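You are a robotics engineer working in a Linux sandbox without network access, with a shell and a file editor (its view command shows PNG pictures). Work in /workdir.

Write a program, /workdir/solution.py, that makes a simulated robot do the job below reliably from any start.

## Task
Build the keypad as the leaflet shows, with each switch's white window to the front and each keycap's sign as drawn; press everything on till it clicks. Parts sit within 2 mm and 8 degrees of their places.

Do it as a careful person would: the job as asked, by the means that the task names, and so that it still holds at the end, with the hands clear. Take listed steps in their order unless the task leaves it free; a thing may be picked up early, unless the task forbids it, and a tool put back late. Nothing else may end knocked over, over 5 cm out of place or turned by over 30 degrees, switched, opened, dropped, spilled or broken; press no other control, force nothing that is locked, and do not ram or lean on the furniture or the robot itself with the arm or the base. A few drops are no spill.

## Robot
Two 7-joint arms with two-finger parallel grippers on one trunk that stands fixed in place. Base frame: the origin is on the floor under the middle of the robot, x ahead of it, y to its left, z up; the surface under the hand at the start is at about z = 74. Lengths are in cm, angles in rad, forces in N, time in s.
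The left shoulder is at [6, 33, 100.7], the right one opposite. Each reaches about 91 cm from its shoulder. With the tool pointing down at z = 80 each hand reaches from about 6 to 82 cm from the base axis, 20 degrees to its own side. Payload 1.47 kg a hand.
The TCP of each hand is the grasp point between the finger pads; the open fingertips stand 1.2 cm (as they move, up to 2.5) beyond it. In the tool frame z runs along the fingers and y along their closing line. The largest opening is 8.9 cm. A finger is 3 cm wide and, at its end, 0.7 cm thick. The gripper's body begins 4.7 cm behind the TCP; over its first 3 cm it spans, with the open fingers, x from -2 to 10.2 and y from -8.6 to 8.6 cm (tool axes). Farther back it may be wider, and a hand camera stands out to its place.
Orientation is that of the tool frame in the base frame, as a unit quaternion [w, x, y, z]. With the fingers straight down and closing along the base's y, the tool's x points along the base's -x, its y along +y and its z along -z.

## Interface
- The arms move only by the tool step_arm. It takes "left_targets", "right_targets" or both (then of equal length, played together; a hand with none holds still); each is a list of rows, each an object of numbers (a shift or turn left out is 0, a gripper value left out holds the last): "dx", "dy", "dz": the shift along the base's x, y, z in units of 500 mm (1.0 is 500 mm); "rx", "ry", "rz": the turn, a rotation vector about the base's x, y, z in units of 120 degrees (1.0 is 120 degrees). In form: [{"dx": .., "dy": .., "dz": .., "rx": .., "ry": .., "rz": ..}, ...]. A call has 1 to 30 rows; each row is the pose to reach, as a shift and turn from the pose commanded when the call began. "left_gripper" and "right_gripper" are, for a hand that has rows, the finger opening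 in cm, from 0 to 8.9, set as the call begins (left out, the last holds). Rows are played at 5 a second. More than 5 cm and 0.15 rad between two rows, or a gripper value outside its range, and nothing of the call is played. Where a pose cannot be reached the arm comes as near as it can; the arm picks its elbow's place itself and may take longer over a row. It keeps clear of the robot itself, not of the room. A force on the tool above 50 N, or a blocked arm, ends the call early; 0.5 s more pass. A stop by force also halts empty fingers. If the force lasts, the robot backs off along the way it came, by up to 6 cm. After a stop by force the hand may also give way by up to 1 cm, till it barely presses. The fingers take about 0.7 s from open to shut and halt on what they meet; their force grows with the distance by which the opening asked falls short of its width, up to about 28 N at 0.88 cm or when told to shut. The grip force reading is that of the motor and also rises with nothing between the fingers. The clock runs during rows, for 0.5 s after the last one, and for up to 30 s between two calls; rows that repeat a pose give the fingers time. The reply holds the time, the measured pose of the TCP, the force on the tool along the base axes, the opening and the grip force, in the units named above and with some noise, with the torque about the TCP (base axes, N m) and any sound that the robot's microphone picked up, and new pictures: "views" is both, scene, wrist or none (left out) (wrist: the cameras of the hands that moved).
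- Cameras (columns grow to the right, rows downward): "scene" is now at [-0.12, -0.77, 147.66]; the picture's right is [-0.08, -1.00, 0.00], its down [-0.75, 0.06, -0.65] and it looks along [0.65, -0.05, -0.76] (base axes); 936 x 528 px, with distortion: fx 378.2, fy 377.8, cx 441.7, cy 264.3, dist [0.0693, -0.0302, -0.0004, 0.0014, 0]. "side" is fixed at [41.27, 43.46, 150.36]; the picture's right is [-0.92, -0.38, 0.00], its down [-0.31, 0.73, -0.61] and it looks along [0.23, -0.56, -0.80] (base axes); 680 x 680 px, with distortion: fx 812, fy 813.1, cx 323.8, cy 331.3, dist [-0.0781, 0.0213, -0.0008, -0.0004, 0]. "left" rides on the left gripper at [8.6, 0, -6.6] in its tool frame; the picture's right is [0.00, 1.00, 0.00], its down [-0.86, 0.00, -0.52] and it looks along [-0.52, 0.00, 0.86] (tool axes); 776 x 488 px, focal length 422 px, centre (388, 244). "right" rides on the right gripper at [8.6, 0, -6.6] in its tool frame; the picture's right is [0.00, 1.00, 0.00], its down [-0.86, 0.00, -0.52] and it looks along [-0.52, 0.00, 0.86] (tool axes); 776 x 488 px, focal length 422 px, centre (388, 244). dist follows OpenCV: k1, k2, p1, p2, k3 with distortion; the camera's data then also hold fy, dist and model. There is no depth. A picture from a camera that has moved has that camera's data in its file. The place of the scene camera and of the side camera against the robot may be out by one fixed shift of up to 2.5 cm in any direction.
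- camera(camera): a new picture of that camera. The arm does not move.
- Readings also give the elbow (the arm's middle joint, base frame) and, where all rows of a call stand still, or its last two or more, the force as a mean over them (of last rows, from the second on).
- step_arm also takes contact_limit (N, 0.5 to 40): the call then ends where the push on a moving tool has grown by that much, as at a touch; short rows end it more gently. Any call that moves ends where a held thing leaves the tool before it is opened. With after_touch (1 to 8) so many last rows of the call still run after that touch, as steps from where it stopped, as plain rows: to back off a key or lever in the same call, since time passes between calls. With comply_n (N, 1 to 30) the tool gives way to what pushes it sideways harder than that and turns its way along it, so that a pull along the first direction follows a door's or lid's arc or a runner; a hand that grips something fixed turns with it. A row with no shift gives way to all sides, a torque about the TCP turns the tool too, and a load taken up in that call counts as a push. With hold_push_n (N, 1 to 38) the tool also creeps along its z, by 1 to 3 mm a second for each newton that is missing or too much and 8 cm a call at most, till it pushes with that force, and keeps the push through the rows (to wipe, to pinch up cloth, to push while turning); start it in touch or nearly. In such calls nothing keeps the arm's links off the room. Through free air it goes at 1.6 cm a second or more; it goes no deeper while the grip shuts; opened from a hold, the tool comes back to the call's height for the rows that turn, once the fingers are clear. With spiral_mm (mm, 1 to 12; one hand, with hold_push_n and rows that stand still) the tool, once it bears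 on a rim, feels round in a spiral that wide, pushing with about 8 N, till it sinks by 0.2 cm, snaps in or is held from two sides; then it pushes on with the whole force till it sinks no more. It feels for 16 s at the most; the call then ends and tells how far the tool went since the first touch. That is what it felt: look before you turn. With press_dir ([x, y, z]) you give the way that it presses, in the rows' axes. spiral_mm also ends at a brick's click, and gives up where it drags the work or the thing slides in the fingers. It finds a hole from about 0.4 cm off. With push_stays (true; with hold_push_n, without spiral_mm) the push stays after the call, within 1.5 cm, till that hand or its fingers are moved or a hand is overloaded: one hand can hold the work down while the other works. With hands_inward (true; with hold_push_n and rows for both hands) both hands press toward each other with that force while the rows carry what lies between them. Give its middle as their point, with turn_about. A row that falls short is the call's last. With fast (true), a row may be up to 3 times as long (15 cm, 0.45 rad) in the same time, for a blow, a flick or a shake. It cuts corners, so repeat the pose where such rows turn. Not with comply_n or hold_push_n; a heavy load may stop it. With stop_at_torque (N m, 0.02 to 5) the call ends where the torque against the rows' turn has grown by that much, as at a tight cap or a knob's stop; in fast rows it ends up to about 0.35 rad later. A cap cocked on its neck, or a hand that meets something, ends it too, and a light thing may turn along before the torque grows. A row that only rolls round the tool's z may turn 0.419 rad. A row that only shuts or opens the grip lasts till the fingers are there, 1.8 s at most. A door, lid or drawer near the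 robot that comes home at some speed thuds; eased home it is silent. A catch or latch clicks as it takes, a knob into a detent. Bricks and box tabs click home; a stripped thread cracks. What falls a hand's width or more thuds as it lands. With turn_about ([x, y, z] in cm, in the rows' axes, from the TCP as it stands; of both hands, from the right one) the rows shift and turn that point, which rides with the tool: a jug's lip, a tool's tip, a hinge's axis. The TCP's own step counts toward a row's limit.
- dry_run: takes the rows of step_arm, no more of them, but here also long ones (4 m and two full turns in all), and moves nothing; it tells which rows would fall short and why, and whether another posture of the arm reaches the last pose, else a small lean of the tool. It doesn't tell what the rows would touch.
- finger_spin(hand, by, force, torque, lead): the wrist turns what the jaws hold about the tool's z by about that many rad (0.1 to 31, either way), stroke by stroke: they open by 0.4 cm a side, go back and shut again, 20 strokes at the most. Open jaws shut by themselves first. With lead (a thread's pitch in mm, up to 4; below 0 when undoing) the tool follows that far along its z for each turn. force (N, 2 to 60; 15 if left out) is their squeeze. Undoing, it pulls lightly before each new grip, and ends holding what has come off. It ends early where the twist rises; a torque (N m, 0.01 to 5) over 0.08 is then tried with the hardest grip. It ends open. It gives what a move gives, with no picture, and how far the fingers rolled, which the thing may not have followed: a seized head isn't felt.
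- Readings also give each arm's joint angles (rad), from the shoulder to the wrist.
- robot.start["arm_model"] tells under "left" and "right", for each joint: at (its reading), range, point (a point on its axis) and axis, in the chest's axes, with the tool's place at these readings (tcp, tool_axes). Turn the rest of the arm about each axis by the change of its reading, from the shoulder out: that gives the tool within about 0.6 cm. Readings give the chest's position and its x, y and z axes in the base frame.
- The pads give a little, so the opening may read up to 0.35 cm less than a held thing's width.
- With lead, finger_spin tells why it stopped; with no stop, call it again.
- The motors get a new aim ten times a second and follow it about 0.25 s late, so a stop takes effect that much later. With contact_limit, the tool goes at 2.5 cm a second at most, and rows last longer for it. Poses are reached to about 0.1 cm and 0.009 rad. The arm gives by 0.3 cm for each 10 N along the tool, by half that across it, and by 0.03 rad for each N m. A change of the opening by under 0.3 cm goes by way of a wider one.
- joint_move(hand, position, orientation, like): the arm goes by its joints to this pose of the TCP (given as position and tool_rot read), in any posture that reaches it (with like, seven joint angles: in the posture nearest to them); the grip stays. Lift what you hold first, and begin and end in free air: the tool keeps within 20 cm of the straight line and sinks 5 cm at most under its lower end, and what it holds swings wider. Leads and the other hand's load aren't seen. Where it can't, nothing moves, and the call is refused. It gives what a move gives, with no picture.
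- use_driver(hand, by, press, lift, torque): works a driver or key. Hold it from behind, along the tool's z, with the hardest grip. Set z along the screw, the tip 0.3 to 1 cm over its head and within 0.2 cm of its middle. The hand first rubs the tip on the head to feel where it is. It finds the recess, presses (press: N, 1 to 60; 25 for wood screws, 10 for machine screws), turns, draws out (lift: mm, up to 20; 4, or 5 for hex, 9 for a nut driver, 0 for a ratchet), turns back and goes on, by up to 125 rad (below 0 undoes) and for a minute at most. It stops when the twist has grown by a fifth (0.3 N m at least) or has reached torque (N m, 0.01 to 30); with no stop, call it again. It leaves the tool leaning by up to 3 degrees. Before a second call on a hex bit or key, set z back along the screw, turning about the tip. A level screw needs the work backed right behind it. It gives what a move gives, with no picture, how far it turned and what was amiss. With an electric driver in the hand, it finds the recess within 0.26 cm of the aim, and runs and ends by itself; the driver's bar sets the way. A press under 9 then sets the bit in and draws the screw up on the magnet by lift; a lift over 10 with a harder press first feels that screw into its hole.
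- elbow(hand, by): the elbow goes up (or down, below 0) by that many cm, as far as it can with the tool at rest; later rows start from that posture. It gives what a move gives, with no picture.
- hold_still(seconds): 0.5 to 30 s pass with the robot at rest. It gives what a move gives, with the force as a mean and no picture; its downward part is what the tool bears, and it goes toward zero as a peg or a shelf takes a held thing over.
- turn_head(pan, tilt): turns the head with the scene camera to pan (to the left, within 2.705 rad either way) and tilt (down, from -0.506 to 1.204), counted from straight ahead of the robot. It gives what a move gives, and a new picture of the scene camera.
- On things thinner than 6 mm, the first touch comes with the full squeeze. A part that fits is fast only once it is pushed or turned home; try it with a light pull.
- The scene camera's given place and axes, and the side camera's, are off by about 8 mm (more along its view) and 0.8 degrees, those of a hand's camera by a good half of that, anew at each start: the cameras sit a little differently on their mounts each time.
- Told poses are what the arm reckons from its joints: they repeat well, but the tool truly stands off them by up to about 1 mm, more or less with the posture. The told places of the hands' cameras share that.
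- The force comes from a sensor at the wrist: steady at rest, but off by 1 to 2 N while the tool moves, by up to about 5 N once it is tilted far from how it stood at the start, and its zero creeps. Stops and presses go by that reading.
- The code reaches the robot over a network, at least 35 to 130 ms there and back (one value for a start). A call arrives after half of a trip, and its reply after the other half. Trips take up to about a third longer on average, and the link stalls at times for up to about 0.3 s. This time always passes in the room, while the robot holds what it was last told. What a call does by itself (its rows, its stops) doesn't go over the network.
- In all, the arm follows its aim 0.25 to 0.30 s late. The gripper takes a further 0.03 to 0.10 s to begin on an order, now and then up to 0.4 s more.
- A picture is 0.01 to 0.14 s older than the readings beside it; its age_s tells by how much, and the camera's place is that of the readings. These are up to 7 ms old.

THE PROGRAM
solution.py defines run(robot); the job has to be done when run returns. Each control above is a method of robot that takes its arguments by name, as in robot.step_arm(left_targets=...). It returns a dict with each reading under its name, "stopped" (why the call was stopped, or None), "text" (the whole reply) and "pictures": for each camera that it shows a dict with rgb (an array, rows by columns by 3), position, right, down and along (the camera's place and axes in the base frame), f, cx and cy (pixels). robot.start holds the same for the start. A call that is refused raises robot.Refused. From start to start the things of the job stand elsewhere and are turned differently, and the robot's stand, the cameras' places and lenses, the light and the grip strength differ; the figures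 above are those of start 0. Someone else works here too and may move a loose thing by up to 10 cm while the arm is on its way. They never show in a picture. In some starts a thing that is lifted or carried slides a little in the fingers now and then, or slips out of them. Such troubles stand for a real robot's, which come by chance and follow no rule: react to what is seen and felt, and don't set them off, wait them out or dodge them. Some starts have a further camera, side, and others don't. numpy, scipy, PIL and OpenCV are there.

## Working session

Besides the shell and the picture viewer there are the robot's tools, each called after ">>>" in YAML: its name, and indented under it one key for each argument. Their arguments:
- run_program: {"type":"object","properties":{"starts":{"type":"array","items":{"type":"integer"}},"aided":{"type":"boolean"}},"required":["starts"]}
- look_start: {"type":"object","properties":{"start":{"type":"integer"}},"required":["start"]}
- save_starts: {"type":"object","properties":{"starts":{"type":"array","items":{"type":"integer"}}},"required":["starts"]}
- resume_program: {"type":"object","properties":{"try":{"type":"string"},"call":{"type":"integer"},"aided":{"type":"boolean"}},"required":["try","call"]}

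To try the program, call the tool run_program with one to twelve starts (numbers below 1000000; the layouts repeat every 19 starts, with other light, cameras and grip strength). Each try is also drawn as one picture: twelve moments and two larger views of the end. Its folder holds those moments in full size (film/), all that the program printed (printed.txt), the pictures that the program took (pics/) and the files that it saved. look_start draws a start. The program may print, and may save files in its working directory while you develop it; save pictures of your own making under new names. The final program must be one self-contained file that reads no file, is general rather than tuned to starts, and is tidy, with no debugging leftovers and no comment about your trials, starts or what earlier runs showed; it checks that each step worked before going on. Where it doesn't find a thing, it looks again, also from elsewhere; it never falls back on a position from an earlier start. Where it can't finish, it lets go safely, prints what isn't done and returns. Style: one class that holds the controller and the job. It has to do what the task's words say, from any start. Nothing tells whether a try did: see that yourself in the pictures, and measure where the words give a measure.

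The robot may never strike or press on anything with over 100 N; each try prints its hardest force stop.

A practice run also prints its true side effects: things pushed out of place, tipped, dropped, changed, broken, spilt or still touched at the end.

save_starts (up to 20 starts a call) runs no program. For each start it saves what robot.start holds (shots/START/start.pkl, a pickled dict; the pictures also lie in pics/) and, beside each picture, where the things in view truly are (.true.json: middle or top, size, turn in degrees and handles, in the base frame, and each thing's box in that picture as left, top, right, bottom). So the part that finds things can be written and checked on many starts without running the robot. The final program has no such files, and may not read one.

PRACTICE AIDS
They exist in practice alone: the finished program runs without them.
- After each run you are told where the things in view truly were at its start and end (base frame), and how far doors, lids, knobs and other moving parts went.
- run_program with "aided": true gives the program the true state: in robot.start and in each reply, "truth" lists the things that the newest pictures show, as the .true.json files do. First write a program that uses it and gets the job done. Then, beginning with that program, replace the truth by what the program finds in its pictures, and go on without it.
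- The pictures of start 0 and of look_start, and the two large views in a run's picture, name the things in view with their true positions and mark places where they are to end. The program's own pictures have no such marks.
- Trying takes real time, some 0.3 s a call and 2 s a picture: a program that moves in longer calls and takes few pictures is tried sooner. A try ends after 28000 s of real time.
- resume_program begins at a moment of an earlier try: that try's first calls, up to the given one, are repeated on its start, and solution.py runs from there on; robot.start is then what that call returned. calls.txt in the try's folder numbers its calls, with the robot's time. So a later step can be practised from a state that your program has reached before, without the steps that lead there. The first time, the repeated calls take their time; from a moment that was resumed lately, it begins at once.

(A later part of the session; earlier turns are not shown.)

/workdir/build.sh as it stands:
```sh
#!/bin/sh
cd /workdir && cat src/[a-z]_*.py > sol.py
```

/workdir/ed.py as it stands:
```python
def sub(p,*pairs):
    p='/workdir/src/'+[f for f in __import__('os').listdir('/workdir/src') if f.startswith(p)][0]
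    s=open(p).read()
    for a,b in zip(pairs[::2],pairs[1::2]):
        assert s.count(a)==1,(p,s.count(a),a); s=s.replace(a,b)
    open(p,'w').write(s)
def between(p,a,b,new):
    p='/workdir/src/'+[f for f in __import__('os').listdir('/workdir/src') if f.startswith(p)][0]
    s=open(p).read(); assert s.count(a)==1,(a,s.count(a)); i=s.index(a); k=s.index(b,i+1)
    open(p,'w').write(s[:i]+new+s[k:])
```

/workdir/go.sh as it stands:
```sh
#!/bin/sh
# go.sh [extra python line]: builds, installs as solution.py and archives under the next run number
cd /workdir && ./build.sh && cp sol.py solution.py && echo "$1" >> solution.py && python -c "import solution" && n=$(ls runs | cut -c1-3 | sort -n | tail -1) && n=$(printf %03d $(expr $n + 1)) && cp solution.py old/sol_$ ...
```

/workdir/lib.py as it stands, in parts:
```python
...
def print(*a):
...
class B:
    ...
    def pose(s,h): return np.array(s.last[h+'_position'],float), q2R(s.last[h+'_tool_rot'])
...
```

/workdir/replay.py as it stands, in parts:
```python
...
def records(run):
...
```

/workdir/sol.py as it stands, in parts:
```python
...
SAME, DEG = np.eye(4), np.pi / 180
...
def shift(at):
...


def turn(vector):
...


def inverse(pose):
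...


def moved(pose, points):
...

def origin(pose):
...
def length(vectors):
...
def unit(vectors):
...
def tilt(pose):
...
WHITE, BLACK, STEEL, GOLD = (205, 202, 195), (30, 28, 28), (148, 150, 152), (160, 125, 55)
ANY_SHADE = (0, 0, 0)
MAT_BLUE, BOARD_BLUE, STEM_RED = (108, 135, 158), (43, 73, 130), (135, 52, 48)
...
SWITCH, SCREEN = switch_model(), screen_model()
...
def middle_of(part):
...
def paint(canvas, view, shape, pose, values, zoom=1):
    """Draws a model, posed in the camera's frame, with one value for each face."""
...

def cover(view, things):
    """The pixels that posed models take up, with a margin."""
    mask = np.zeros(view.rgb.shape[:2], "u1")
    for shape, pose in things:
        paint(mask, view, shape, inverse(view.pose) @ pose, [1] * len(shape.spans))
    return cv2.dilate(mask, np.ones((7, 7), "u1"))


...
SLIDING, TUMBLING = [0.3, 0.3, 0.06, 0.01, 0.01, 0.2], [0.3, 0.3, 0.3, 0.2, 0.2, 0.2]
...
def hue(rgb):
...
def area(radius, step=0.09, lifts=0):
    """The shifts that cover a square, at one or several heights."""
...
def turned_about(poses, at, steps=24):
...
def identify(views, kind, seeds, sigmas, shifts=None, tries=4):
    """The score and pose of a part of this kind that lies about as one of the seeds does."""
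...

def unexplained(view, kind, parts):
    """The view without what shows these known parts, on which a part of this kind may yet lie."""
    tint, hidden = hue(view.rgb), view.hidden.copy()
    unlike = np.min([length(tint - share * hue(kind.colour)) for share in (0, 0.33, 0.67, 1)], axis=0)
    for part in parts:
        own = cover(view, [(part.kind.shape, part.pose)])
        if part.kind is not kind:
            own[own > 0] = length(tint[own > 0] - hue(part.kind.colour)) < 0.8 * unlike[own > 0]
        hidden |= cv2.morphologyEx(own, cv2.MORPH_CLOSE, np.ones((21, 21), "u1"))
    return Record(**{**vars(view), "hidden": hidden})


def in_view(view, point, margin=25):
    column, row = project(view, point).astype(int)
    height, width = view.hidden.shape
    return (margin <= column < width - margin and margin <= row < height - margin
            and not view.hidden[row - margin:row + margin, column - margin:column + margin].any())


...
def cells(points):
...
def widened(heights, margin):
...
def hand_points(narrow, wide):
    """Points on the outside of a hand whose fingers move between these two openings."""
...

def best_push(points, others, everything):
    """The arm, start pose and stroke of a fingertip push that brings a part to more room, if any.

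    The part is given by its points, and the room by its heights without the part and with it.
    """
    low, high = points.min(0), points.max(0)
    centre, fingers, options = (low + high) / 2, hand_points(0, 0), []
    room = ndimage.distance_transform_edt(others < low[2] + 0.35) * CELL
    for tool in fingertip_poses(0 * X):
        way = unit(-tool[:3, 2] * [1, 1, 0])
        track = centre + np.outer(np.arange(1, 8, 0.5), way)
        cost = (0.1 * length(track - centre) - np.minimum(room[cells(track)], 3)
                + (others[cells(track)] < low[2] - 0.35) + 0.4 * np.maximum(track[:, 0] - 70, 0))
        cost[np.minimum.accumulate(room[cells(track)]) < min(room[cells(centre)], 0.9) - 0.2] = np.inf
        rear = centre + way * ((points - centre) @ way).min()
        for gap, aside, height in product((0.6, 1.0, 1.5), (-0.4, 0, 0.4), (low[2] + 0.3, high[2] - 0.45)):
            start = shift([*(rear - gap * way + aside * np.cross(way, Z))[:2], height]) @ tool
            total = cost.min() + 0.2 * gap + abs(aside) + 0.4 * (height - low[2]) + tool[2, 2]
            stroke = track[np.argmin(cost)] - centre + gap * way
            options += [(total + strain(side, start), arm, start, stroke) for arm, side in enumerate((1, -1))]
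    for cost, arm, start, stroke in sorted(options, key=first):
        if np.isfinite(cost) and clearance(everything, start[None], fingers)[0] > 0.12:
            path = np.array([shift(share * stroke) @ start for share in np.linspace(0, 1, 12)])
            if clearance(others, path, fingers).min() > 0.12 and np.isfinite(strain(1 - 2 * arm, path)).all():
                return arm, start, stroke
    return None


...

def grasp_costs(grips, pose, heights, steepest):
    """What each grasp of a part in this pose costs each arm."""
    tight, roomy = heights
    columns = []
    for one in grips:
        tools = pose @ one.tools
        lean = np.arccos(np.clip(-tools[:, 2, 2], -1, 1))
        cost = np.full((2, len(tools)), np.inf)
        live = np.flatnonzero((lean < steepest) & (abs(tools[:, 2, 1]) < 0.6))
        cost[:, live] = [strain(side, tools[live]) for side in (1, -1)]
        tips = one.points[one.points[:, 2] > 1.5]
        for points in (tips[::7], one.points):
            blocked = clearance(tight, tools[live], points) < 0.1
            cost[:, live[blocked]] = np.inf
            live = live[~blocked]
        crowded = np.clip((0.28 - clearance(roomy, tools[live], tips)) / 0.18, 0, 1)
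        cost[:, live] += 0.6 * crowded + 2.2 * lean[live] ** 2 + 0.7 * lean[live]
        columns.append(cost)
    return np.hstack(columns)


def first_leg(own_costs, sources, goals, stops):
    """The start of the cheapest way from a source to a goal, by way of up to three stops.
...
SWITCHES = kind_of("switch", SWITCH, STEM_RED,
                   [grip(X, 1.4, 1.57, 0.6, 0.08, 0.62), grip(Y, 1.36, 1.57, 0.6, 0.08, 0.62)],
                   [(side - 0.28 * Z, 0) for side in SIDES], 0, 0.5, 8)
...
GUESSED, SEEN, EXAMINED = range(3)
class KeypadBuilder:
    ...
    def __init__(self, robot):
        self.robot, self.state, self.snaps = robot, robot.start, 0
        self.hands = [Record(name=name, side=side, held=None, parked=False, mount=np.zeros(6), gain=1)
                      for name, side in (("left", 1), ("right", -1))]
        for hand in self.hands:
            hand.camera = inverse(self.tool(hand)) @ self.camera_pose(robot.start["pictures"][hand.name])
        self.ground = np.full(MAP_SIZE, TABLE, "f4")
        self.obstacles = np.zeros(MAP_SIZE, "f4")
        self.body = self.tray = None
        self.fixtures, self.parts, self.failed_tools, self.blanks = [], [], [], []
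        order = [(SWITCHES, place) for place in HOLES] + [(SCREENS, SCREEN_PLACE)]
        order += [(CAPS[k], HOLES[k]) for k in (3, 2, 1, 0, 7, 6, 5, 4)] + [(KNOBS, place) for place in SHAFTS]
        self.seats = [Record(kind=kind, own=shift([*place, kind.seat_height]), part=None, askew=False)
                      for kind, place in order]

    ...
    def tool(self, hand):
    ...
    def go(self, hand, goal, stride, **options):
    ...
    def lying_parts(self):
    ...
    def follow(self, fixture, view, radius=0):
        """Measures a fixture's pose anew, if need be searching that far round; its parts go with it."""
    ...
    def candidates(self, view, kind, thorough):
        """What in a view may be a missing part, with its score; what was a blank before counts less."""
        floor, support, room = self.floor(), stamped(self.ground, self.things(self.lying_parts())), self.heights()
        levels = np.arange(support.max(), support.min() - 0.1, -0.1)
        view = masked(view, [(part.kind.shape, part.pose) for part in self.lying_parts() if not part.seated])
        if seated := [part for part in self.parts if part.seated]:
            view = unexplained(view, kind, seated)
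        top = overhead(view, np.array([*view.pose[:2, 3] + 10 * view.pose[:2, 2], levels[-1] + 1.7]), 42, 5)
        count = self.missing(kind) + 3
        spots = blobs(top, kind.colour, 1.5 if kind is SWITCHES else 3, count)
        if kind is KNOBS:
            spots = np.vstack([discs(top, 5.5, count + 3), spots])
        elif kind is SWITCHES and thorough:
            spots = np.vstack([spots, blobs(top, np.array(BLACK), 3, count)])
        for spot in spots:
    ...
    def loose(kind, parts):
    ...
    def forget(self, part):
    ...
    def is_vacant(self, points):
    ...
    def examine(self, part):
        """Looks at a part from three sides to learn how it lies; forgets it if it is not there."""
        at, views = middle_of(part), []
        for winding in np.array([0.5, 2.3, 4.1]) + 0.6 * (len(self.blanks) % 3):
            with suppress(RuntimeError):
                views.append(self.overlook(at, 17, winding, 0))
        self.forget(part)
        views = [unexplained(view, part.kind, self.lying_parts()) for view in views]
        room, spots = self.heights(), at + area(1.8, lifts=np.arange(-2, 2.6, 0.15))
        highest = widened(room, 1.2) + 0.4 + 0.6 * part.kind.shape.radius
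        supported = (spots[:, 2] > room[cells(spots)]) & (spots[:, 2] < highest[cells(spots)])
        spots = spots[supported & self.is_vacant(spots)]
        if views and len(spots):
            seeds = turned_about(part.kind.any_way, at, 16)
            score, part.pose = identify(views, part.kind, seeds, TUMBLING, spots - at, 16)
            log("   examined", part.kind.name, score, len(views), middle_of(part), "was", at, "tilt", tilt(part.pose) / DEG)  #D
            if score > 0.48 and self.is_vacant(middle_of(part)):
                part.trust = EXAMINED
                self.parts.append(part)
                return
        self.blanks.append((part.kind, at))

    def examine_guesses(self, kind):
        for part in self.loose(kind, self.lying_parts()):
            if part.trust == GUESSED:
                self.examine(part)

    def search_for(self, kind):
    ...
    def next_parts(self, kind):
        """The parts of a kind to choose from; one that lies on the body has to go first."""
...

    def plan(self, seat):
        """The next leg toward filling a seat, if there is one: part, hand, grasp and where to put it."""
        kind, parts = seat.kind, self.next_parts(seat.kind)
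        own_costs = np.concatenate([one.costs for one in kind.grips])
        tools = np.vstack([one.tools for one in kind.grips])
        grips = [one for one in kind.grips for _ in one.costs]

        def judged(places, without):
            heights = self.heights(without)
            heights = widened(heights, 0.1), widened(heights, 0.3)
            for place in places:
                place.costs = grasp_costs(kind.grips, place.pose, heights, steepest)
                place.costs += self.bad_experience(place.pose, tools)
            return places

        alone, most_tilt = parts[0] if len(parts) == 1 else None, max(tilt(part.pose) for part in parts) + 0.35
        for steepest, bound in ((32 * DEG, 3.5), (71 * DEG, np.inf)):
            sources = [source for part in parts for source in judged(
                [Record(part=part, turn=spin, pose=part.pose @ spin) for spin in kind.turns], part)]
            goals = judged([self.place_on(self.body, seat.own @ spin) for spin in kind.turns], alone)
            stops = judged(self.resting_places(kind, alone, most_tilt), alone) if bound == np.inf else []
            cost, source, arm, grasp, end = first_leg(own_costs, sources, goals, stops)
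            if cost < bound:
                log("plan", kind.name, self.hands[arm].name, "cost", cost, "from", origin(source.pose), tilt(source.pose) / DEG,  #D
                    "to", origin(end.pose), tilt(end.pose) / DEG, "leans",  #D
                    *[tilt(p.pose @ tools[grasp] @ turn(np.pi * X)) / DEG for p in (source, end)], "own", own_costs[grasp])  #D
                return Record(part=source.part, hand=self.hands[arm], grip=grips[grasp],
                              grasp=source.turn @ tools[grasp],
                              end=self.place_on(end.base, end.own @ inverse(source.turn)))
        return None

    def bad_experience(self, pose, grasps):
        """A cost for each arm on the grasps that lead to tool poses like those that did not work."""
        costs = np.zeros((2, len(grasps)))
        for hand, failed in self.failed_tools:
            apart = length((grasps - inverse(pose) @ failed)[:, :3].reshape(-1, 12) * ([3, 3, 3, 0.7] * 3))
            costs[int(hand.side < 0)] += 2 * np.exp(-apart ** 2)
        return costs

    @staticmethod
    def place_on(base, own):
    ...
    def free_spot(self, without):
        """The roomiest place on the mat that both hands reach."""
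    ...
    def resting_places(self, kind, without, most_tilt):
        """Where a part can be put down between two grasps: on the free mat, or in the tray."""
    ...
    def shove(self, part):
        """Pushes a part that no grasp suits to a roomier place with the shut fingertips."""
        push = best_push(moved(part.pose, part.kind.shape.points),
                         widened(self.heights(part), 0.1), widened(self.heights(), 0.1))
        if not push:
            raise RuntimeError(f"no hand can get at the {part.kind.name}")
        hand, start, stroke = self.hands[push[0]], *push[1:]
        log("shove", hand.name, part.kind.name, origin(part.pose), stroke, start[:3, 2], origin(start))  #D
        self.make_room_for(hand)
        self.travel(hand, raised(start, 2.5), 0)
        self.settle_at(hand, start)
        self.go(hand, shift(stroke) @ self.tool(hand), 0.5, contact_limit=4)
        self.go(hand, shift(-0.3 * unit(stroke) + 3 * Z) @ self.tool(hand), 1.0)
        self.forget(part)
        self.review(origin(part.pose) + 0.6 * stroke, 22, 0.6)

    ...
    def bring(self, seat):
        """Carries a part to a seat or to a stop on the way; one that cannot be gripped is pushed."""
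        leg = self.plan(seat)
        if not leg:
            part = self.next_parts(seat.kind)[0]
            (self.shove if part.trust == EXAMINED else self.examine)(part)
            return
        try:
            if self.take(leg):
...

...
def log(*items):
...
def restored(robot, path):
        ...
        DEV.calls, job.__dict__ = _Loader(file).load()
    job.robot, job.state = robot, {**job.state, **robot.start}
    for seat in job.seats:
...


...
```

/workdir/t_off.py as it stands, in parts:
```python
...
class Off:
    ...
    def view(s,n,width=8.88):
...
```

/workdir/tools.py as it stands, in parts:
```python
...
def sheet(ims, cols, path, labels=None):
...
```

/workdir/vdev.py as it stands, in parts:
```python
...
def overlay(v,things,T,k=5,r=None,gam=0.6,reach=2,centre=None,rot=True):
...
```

View /workdir/v/see.png

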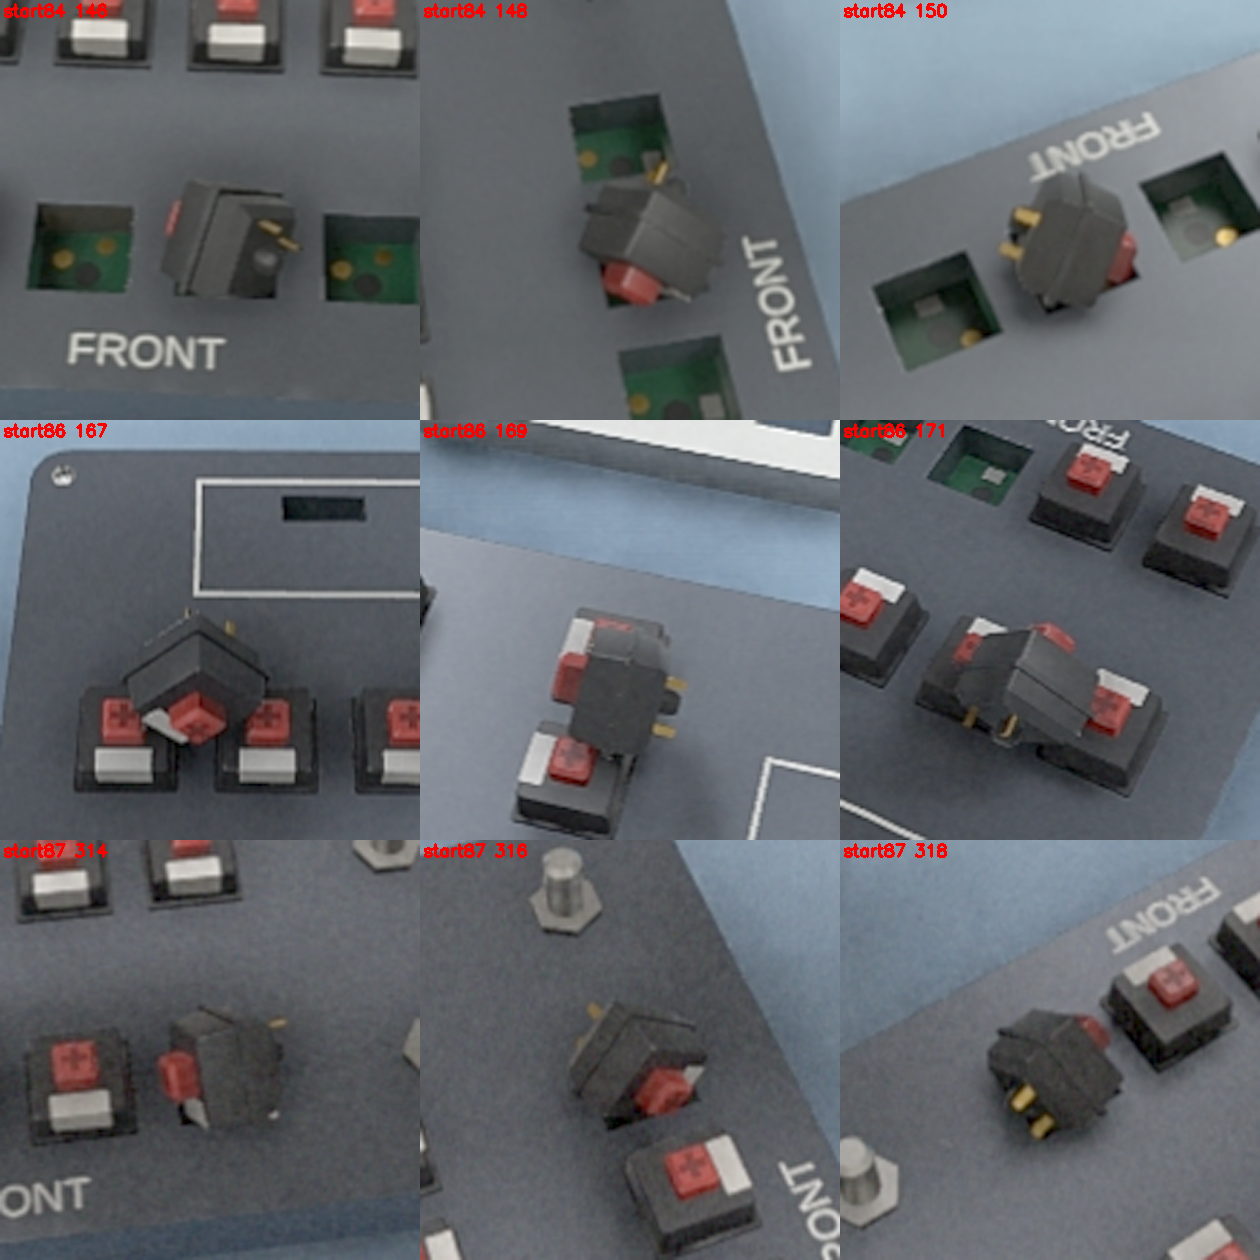

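```bash
cd /workdir && cp -r src old/src_ctx11b && python - <<'EOF'
from ed import *
sub('e_','''def grasp_costs(grips, pose, heights, steepest):''','''def pinches(points, axis):
    """Grasps that close level on two facing points of a part, best across its axis; it may roll in them."""
    for yaw in np.arange(0, 180, 10) * DEG:
        frame = turn(yaw * Z)
        own = points @ frame[:3, :3]
        near, far = (own[side * own[:, 0] > (side * own[:, 0]).max() - 0.06].mean(0) for side in (-1, 1))
        width, _, rise = abs(far - near)
        skew = length((far - near)[1:]) / width
        if skew < 0.5:
            one = grip(X, 1.1, width + 0.1, 0.25, -0.2 - rise / 2, 0.2 + rise / 2, 0.6)
            one.tools = frame @ shift((near + far) / 2) @ one.tools
            one.costs += 3 * skew + abs(axis @ frame[:3, 0])
            yield one


def grasp_costs(grips, pose, heights, steepest):''',
'''def best_push(points, others, everything):''','''def best_push(points, others, everything, failed):''',
'''    The part is given by its points, and the room by its heights without the part and with it.
''','''    The part is given by its points, and the room by its heights without the part and with it.
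    Directions in which it did not give way to one of the failed strokes cost more.
''',
'''        rear = centre + way''','''        cost += 2 * sum(way @ unit(stroke) > 0.6 and length(at - centre) < 1 for at, stroke in failed)
        rear = centre + way''',
'''    low, high = points.min(0), points.max(0)
    centre, fingers, options = (low + high) / 2, hand_points(0, 0), []
''','''    low, high = points.min(0), points.max(0)
    centre, fingers, options = points.mean(0), hand_points(0, 0), []
''')
sub('e_','centre, fingers, options = points.mean(0), hand','centre, fingers, options = (low + high) / 2, hand')
between('f_','    def plan(self, seat):','    def bad_experience','''    def plan(self, seat):
        """The next leg toward filling a seat, if there is one: straight there, or by way of a stop."""
        kind, parts = seat.kind, self.next_parts(seat.kind)
        sources = [Record(part=part, turn=spin) for part in parts for spin in kind.turns]
        goals = [self.place_on(self.body, seat.own @ spin) for spin in kind.turns]
        alone, most_tilt = parts[0] if len(parts) == 1 else None, max(tilt(part.pose) for part in parts) + 0.35
        return (self.best_leg(kind.grips, sources, goals, [], alone, 32 * DEG, 3.5)
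                or self.best_leg(kind.grips, sources, goals, self.resting_places(kind, alone, most_tilt),
                                 alone, 71 * DEG, np.inf))

    def plan_rescue(self, part):
        """A leg that lifts a part to the free mat in whatever way it can be pinched, if there is one."""
        points = moved(part.pose, part.kind.shape.points)
        foot = np.r_[middle_of(part)[:2], points[:, 2].min()]
        grips = list(pinches(points - foot, part.pose[:3, 2]))
        source = Record(part=part, turn=inverse(part.pose) @ shift(foot))
        goals = [self.place_on(None, pose) for pose in turned_about([SAME], self.free_spot(part) + 0.2 * Z, 6)]
        return grips and self.best_leg(grips, [source], goals, [], part, 50 * DEG, 6.5)

    def best_leg(self, grips, sources, goals, stops, without, steepest, bound):
        """The first leg of the cheapest way within a bound: part, hand, grasp and where to put it."""
        own_costs = np.concatenate([one.costs for one in grips])
        tools = np.vstack([one.tools for one in grips])
        for source in sources:
            source.pose = source.part.pose @ source.turn
        for places, part in [*[([source], source.part) for source in sources], (goals + stops, without)]:
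            heights = self.heights(part)
            heights = widened(heights, 0.1), widened(heights, 0.3)
            for place in places:
                place.costs = grasp_costs(grips, place.pose, heights, steepest) + self.bad_experience(place.pose, tools)
        cost, source, arm, grasp, end = first_leg(own_costs, sources, goals, stops)
        if cost >= bound:
            if bound == 6.5: log("no pinch", cost)  #D
            return None
        log("pinch" if bound == 6.5 else "plan", source.part.kind.name, self.hands[arm].name, "cost", cost, "from", origin(source.pose), tilt(source.pose) / DEG,  #D
            "to", origin(end.pose), tilt(end.pose) / DEG, "leans",  #D
            *[tilt(p.pose @ tools[grasp] @ turn(np.pi * X)) / DEG for p in (source, end)], "own", own_costs[grasp], (source.turn @ tools[grasp])[:3, 1])  #D
        return Record(part=source.part, hand=self.hands[arm], grasp=source.turn @ tools[grasp],
                      grip=[one for one in grips for _ in one.costs][grasp],
                      end=self.place_on(end.base, end.own @ inverse(source.turn)))

''')
sub('f_','''        leg = self.plan(seat)
        if not leg:
            part = self.next_parts(seat.kind)[0]
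''','''        leg, part = self.plan(seat), self.next_parts(seat.kind)[0]
        if not leg and part.trust == EXAMINED:
            leg = self.plan_rescue(part)
        if not leg:
''','''widened(self.heights(part), 0.1), widened(self.heights(), 0.1))''','''widened(self.heights(part), 0.1), widened(self.heights(), 0.1), self.failed_pushes)''',
'''        self.go(hand, shift(stroke) @ self.tool(hand), 0.5, contact_limit=4)
''','''        self.go(hand, shift(stroke) @ self.tool(hand), 0.5, contact_limit=4)
        self.failed_pushes.append((middle_of(part), stroke))
''','''self.fixtures, self.parts, self.failed_tools, self.blanks = [], [], [], []''','''self.fixtures, self.parts, self.failed_tools, self.failed_pushes, self.blanks = [], [], [], [], []''')
sub('z_','''    job.robot, job.state = robot''','''    job.__dict__.setdefault("failed_pushes", [])
    job.robot, job.state = robot''')
EOF
./build.sh
cat > t_p1.py <<'EOF'
import sys,replay,numpy as np,sol,time,pickle
from sol import *
from vdev import overlay
from tools import sheet
np.set_printoptions(precision=2,suppress=True,linewidth=170); cv2.setNumThreads(1)
def setup(run,seat,ns):
    run='runs/'+run; j=replay.job(run,seat); R=replay.records(run)
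    f=j.loose(SWITCHES,j.parts); views=[replay.view(run,n,j,R) for n in ns]
    for v in views: j.follow(j.body,v,13)
    return j,views
if __name__=='__main__':
  for run,seat,ns,at in [('026_start84',5,(146,148,150),(55.9,-2.5,77.1)),('026_start87',7,(314,316,318),(65.7,-9.4,77.1)),('026_start87',7,(287,289,291),(68.1,-7.6,77.1))]:
    j,views=setup(run,seat,ns); it=iter(views); j.overlook=lambda *a:next(it)
    part=j.loose(SWITCHES,j.parts)[0]; part.pose=shift(at); j.examine(part)
    t=time.process_time(); leg=j.plan_rescue(part); print(time.process_time()-t, leg and (leg.grip.widest, origin(part.pose@leg.grasp),part.pose[:3,2]))
EOF
cat > t_p2.py <<'EOF'
from t_p1 import *
ims=[]
for ns in ((167,169,171),(406,408,410)):
    j,views=setup('026_start86',6,ns); at=np.array([65.7,0.7,77.05])
    for mode in (0,1):
        if mode==0: vs=views
        else:
            vs=[]
            for v in views:
                m=np.zeros(v.hidden.shape,'u1')
                for p in j.parts:
                    if p.seated: paint(m,v,SWITCH,inverse(v.pose)@p.pose,(SWITCH.colours[SWITCH.group].max(1)>60).astype(int).tolist())
                m=cv2.dilate(m,np.ones((7,7),'u1'))&(v.rgb.max(2)>90)
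                vs.append(Record(**{**vars(v),'hidden':v.hidden|cv2.dilate(m,np.ones((3,3),'u1'))}))
        room, spots = j.heights(), at + area(1.8, lifts=np.arange(-2, 2.6, 0.15))
        highest = widened(room, 1.2) + 0.4 + 0.6 * SWITCH.radius
        spots = spots[(spots[:, 2] > room[cells(spots)]) & (spots[:, 2] < highest[cells(spots)]) & j.is_vacant(spots)]
        s,p=identify(vs, SWITCHES, turned_about(SWITCHES.any_way, at, 16), TUMBLING, spots - at, 16)
        print(ns,mode,s,moved(p,SWITCH.middle),tilt(p)/DEG,flush=True)
        for v in vs:
            w=Record(**vars(v)); w.rgb=v.rgb*(1-.7*v.hidden[...,None]); ims.append(cv2.resize(overlay(w,[(SWITCH,SAME)],p),(240,240),interpolation=cv2.INTER_AREA))
sheet(ims,6,'v/p2.png')
EOF
grep -h "==== seat" runs/026_start84/log.txt | tail -1; grep -h "==== seat" runs/026_start87/log.txt | tail -1; (python t_p1.py > /tmp/p1.txt 2>&1 & python t_p2.py > /tmp/p2.txt 2>&1; wait); grep -v follow /tmp/p1.txt /tmp/p2.txt
```

```text
 126  187.4 ==== seat 5 cpu 48.87
 269  330.6 ==== seat 7 cpu 74.56
/tmp/p1.txt:8.886444817000001 (np.float64(2.228722967806195), array([55.81, -2.55, 79.14]), array([ 0.56,  0.77, -0.31]))
/tmp/p1.txt:8.429224669 (np.float64(2.228426019824331), array([ 66.15, -10.11,  79.01]), array([-0.26,  0.95,  0.17]))
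/tmp/p1.txt:6.583755533999991 (np.float64(2.001383817590152), array([67.68, -7.48, 79.38]), array([-0.44,  0.48, -0.76]))
/tmp/p1.txt:ch left cost 0.97 from [55.86 -2.48 75.87] 0.00 to [50.80 6.00 74.88] 0.00 leans 0.00 0.00 own 0.83 [-0.74 -0.67 0.06]
/tmp/p1.txt: 318    0.0    examined switch 0.74 3 [65.92 -9.45 76.75] was [65.70 -9.40 77.21] tilt 80.34
/tmp/p1.txt: 318    0.0 pinch switch right cost 1.53 from [65.92 -9.45 75.68] 0.00 to [60.70 0.60 74.89] 0.00 leans 0.00 0.00 own 0.99 [0.71 0.70 0.08]
/tmp/p1.txt: 291    0.0    examined switch 0.57 3 [68.18 -7.48 77.20] was [68.10 -7.60 77.21] tilt 139.59
/tmp/p1.txt: 291    0.0 pinch switch left cost 4.13 from [68.18 -7.48 76.26] 0.00 to [60.70 0.60 74.89] 0.00 leans 22.00 22.00 own 2.29 [-0.31 -0.82 0.48]
/tmp/p2.txt:(167, 169, 171) 0 0.43920210421125966 [65.19  1.25 77.27] 73.4043880729003
/tmp/p2.txt:(167, 169, 171) 1 0.5724737070071088 [65.36  0.74 77.81] 78.28208136978607
/tmp/p2.txt:(406, 408, 410) 0 0.39867660241295144 [65.08  1.33 77.24] 68.37862550710308
/tmp/p2.txt:(406, 408, 410) 1 0.5680601485245249 [65.34  0.76 77.79] 78.93860911230782
/tmp/p2.txt:w body [-0.02 -0.01 0.01 0.000 -0.001 0.000] 0.78
```

View /workdir/v/p2.png

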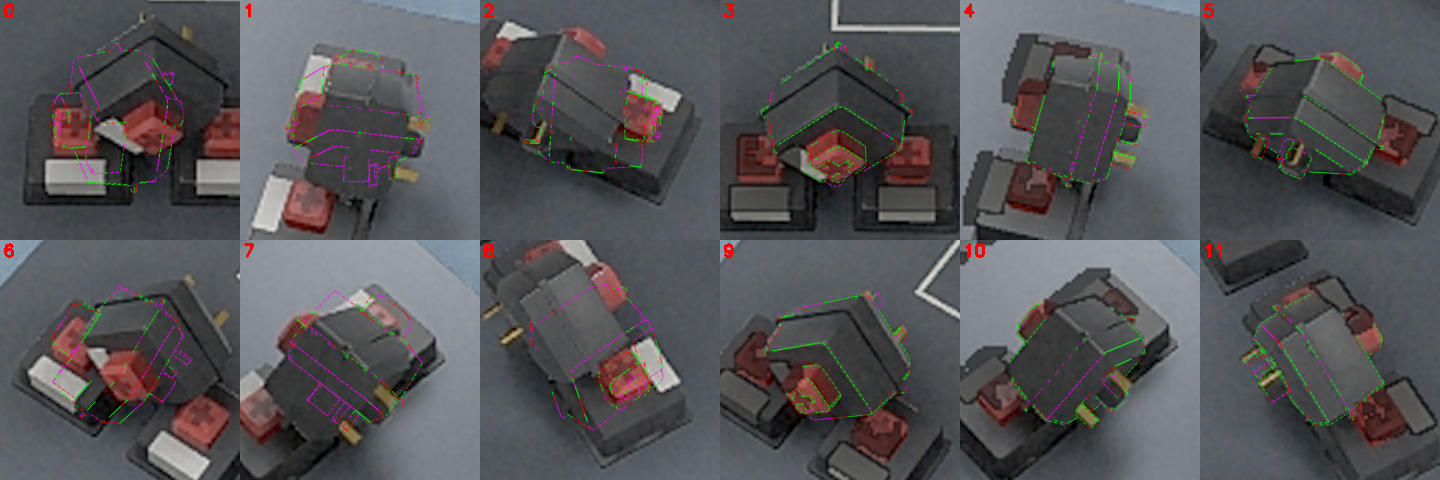

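```bash
cd /workdir && python - <<'EOF'
from ed import *
sub('c_','''def cover(view, things):
    """The pixels that posed models take up, with a margin."""''','''def cover(view, things, brightness=0):
    """The pixels that posed models take up with faces at least that bright, with a margin."""''',
'''        paint(mask, view, shape, inverse(view.pose) @ pose, [1] * len(shape.spans))
''','''        bright = shape.colours[shape.group].max(1) >= brightness
        paint(mask, view, shape, inverse(view.pose) @ pose, bright.astype(int).tolist())
''')
between('d_','def unexplained','def in_view','''def unexplained(view, kind, parts, brightness=0):
    """The view without what shows these known parts, on which a part of this kind may yet lie.

    Those of another kind are told from it by their hue.  Of its own kind, the faces that are
    at least that bright are left out.
    """
    tint, hidden = hue(view.rgb), view.hidden.copy()
    unlike = np.min([length(tint - share * hue(kind.colour)) for share in (0, 0.33, 0.67, 1)], axis=0)
    for part in parts:
        own = cover(view, [(part.kind.shape, part.pose)], brightness)
        if part.kind is not kind:
            own[own > 0] = length(tint[own > 0] - hue(part.kind.colour)) < 0.8 * unlike[own > 0]
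            own = cv2.morphologyEx(own, cv2.MORPH_CLOSE, np.ones((21, 21), "u1"))
        hidden |= own
    return Record(**{**vars(view), "hidden": hidden})


''')
between('f_','        views = [unexplained(view, part.kind','    def examine_guesses','''        room, spots = self.heights(), at + area(1.8, lifts=np.arange(-2, 2.6, 0.15))
        highest = widened(room, 1.2) + 0.4 + 0.6 * part.kind.shape.radius
        supported = (spots[:, 2] > room[cells(spots)]) & (spots[:, 2] < highest[cells(spots)])
        spots = spots[supported & self.is_vacant(spots)]
        near = [other for other in self.lying_parts() if length(middle_of(other) - at) < 6]
        seeds, score = turned_about(part.kind.any_way, at, 16), 0
        for brightness in (0, 60) if any(other.kind is part.kind for other in near) else (0,):
            if views and len(spots) and score < 0.65:
                rest = [unexplained(view, part.kind, near, brightness) for view in views]
                found = identify(rest, part.kind, seeds, TUMBLING, spots - at, 16)
                score, part.pose = max((score, part.pose), found, key=first)
                log("   examined", part.kind.name, found[0], len(views), moved(found[1], part.kind.shape.middle), "was", at, "tilt", tilt(found[1]) / DEG)  #D
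        if score > 0.48 and self.is_vacant(middle_of(part)):
            part.trust = EXAMINED
            self.parts.append(part)
        else:
            self.blanks.append((part.kind, at))

''')
EOF
./build.sh
cat > t_p2.py <<'EOF'
from t_p1 import *
for ns in ((167,169,171),(406,408,410)):
    j,views=setup('026_start86',6,ns); it=iter(views); j.overlook=lambda *a:next(it)
    part=j.loose(SWITCHES,j.parts)[0]; part.pose=shift([65.7,0.7,77.0]); j.examine(part)
    print(bool(j.plan(j.seats[6])) if 0 else '', bool(j.plan_rescue(part)),flush=True)
EOF
cat > t_p3.py <<'EOF'
from t_p1 import *
run='runs/026_start86'; j=replay.job(run,6,'/dev/null'); R=replay.records(run); at=np.array([65.35,0.75,77.8])
orig=sol.unexplained
gone=[p for p in j.loose(SWITCHES,j.parts) if origin(p.pose)[1]<15][0]; j.forget(gone)
for n in [n for n in range(159,275) if R[n][0]=='camera']:
    v=replay.view(run,n,j,R)
    if not in_view(v,at) or length(origin(v.pose)-at)<21: continue
    out=[]
    for b in (0,60):
        sol.unexplained=lambda v,k,p:orig(v,k,p,b)
        c=[(s,p) for s,p in j.candidates(v,SWITCHES,True) if j.is_vacant(middle_of(p))]
        out.append('true %.2f false %.2f'%(max([s for s,p in c if length(middle_of(p)-at)<1.5],default=0),max([s for s,p in c if length(middle_of(p)-at)>1.5],default=0)))
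    print(n,int(length(origin(v.pose)-at)),out,flush=True)
EOF
(python t_p3.py > /tmp/p1.txt 2>&1 & python t_p2.py > /tmp/p2.txt 2>&1; wait); cat /tmp/p1.txt /tmp/p2.txt | grep -v follow
```

```text
162 22 ['true 0.32 false 0.28', 'true 0.45 false 0.28']
165 24 ['true 0.33 false 0.31', 'true 0.58 false 0.04']
175 23 ['true 0.38 false 0.27', 'true 0.48 false 0.27']
177 28 ['true 0.32 false 0.34', 'true 0.44 false 0.34']
187 27 ['true 0.39 false 0.39', 'true 0.56 false 0.39']
194 21 ['true 0.45 false 0.45', 'true 0.37 false 0.45']
224 35 ['true 0.42 false 0.34', 'true 0.52 false 0.34']
234 22 ['true 0.00 false 0.04', 'true 0.42 false 0.04']
239 23 ['true 0.39 false 0.38', 'true 0.61 false 0.38']
249 27 ['true 0.34 false 0.35', 'true 0.45 false 0.35']
264 25 ['true 0.00 false 0.03', 'true 0.35 false 0.00']
 True
 True
 171    0.0    examined switch 0.25 3 [64.56 0.25 77.92] was [65.70 0.70 77.11] tilt 66.21
 171    0.0    examined switch 0.61 3 [65.36 0.74 77.82] was [65.70 0.70 77.11] tilt 78.79
 171    0.0 pinch switch left cost 1.00 from [65.36 0.74 76.75] 0.00 to [55.60 5.40 74.88] 0.00 leans 0.00 0.00 own 0.35 [-0.77 0.64 -0.03]
 410    0.0    examined switch 0.29 3 [66.09 0.08 76.75] was [65.70 0.70 77.11] tilt 156.38
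 410    0.0    examined switch 0.59 3 [65.32 0.74 77.77] was [65.70 0.70 77.11] tilt 76.69
 410    0.0 pinch switch left cost 1.33 from [65.32 0.74 76.71] 0.00 to [55.60 5.70 74.88] 0.00 leans 0.00 0.00 own 0.69 [-0.56 0.82 -0.04]
```

```bash
cd /workdir && python - <<'EOF'
from ed import *
sub('f_','view = unexplained(view, kind, seated)','view = unexplained(view, kind, seated, BRIGHT * (kind is SWITCHES))','for brightness in (0, 60) if','for brightness in (0, BRIGHT) if')
sub('b_','ANY_SHADE = (0, 0, 0)','ANY_SHADE, BRIGHT = (0, 0, 0), 60')
EOF
./go.sh 'DEV.patience=600; DEV.seats=8; DEV.drops=[int(k) for k in _rng.choice([1,2,3,4,5,6,7],4,replace=False)]'
```

```text
next run 027
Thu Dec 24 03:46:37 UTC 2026
```

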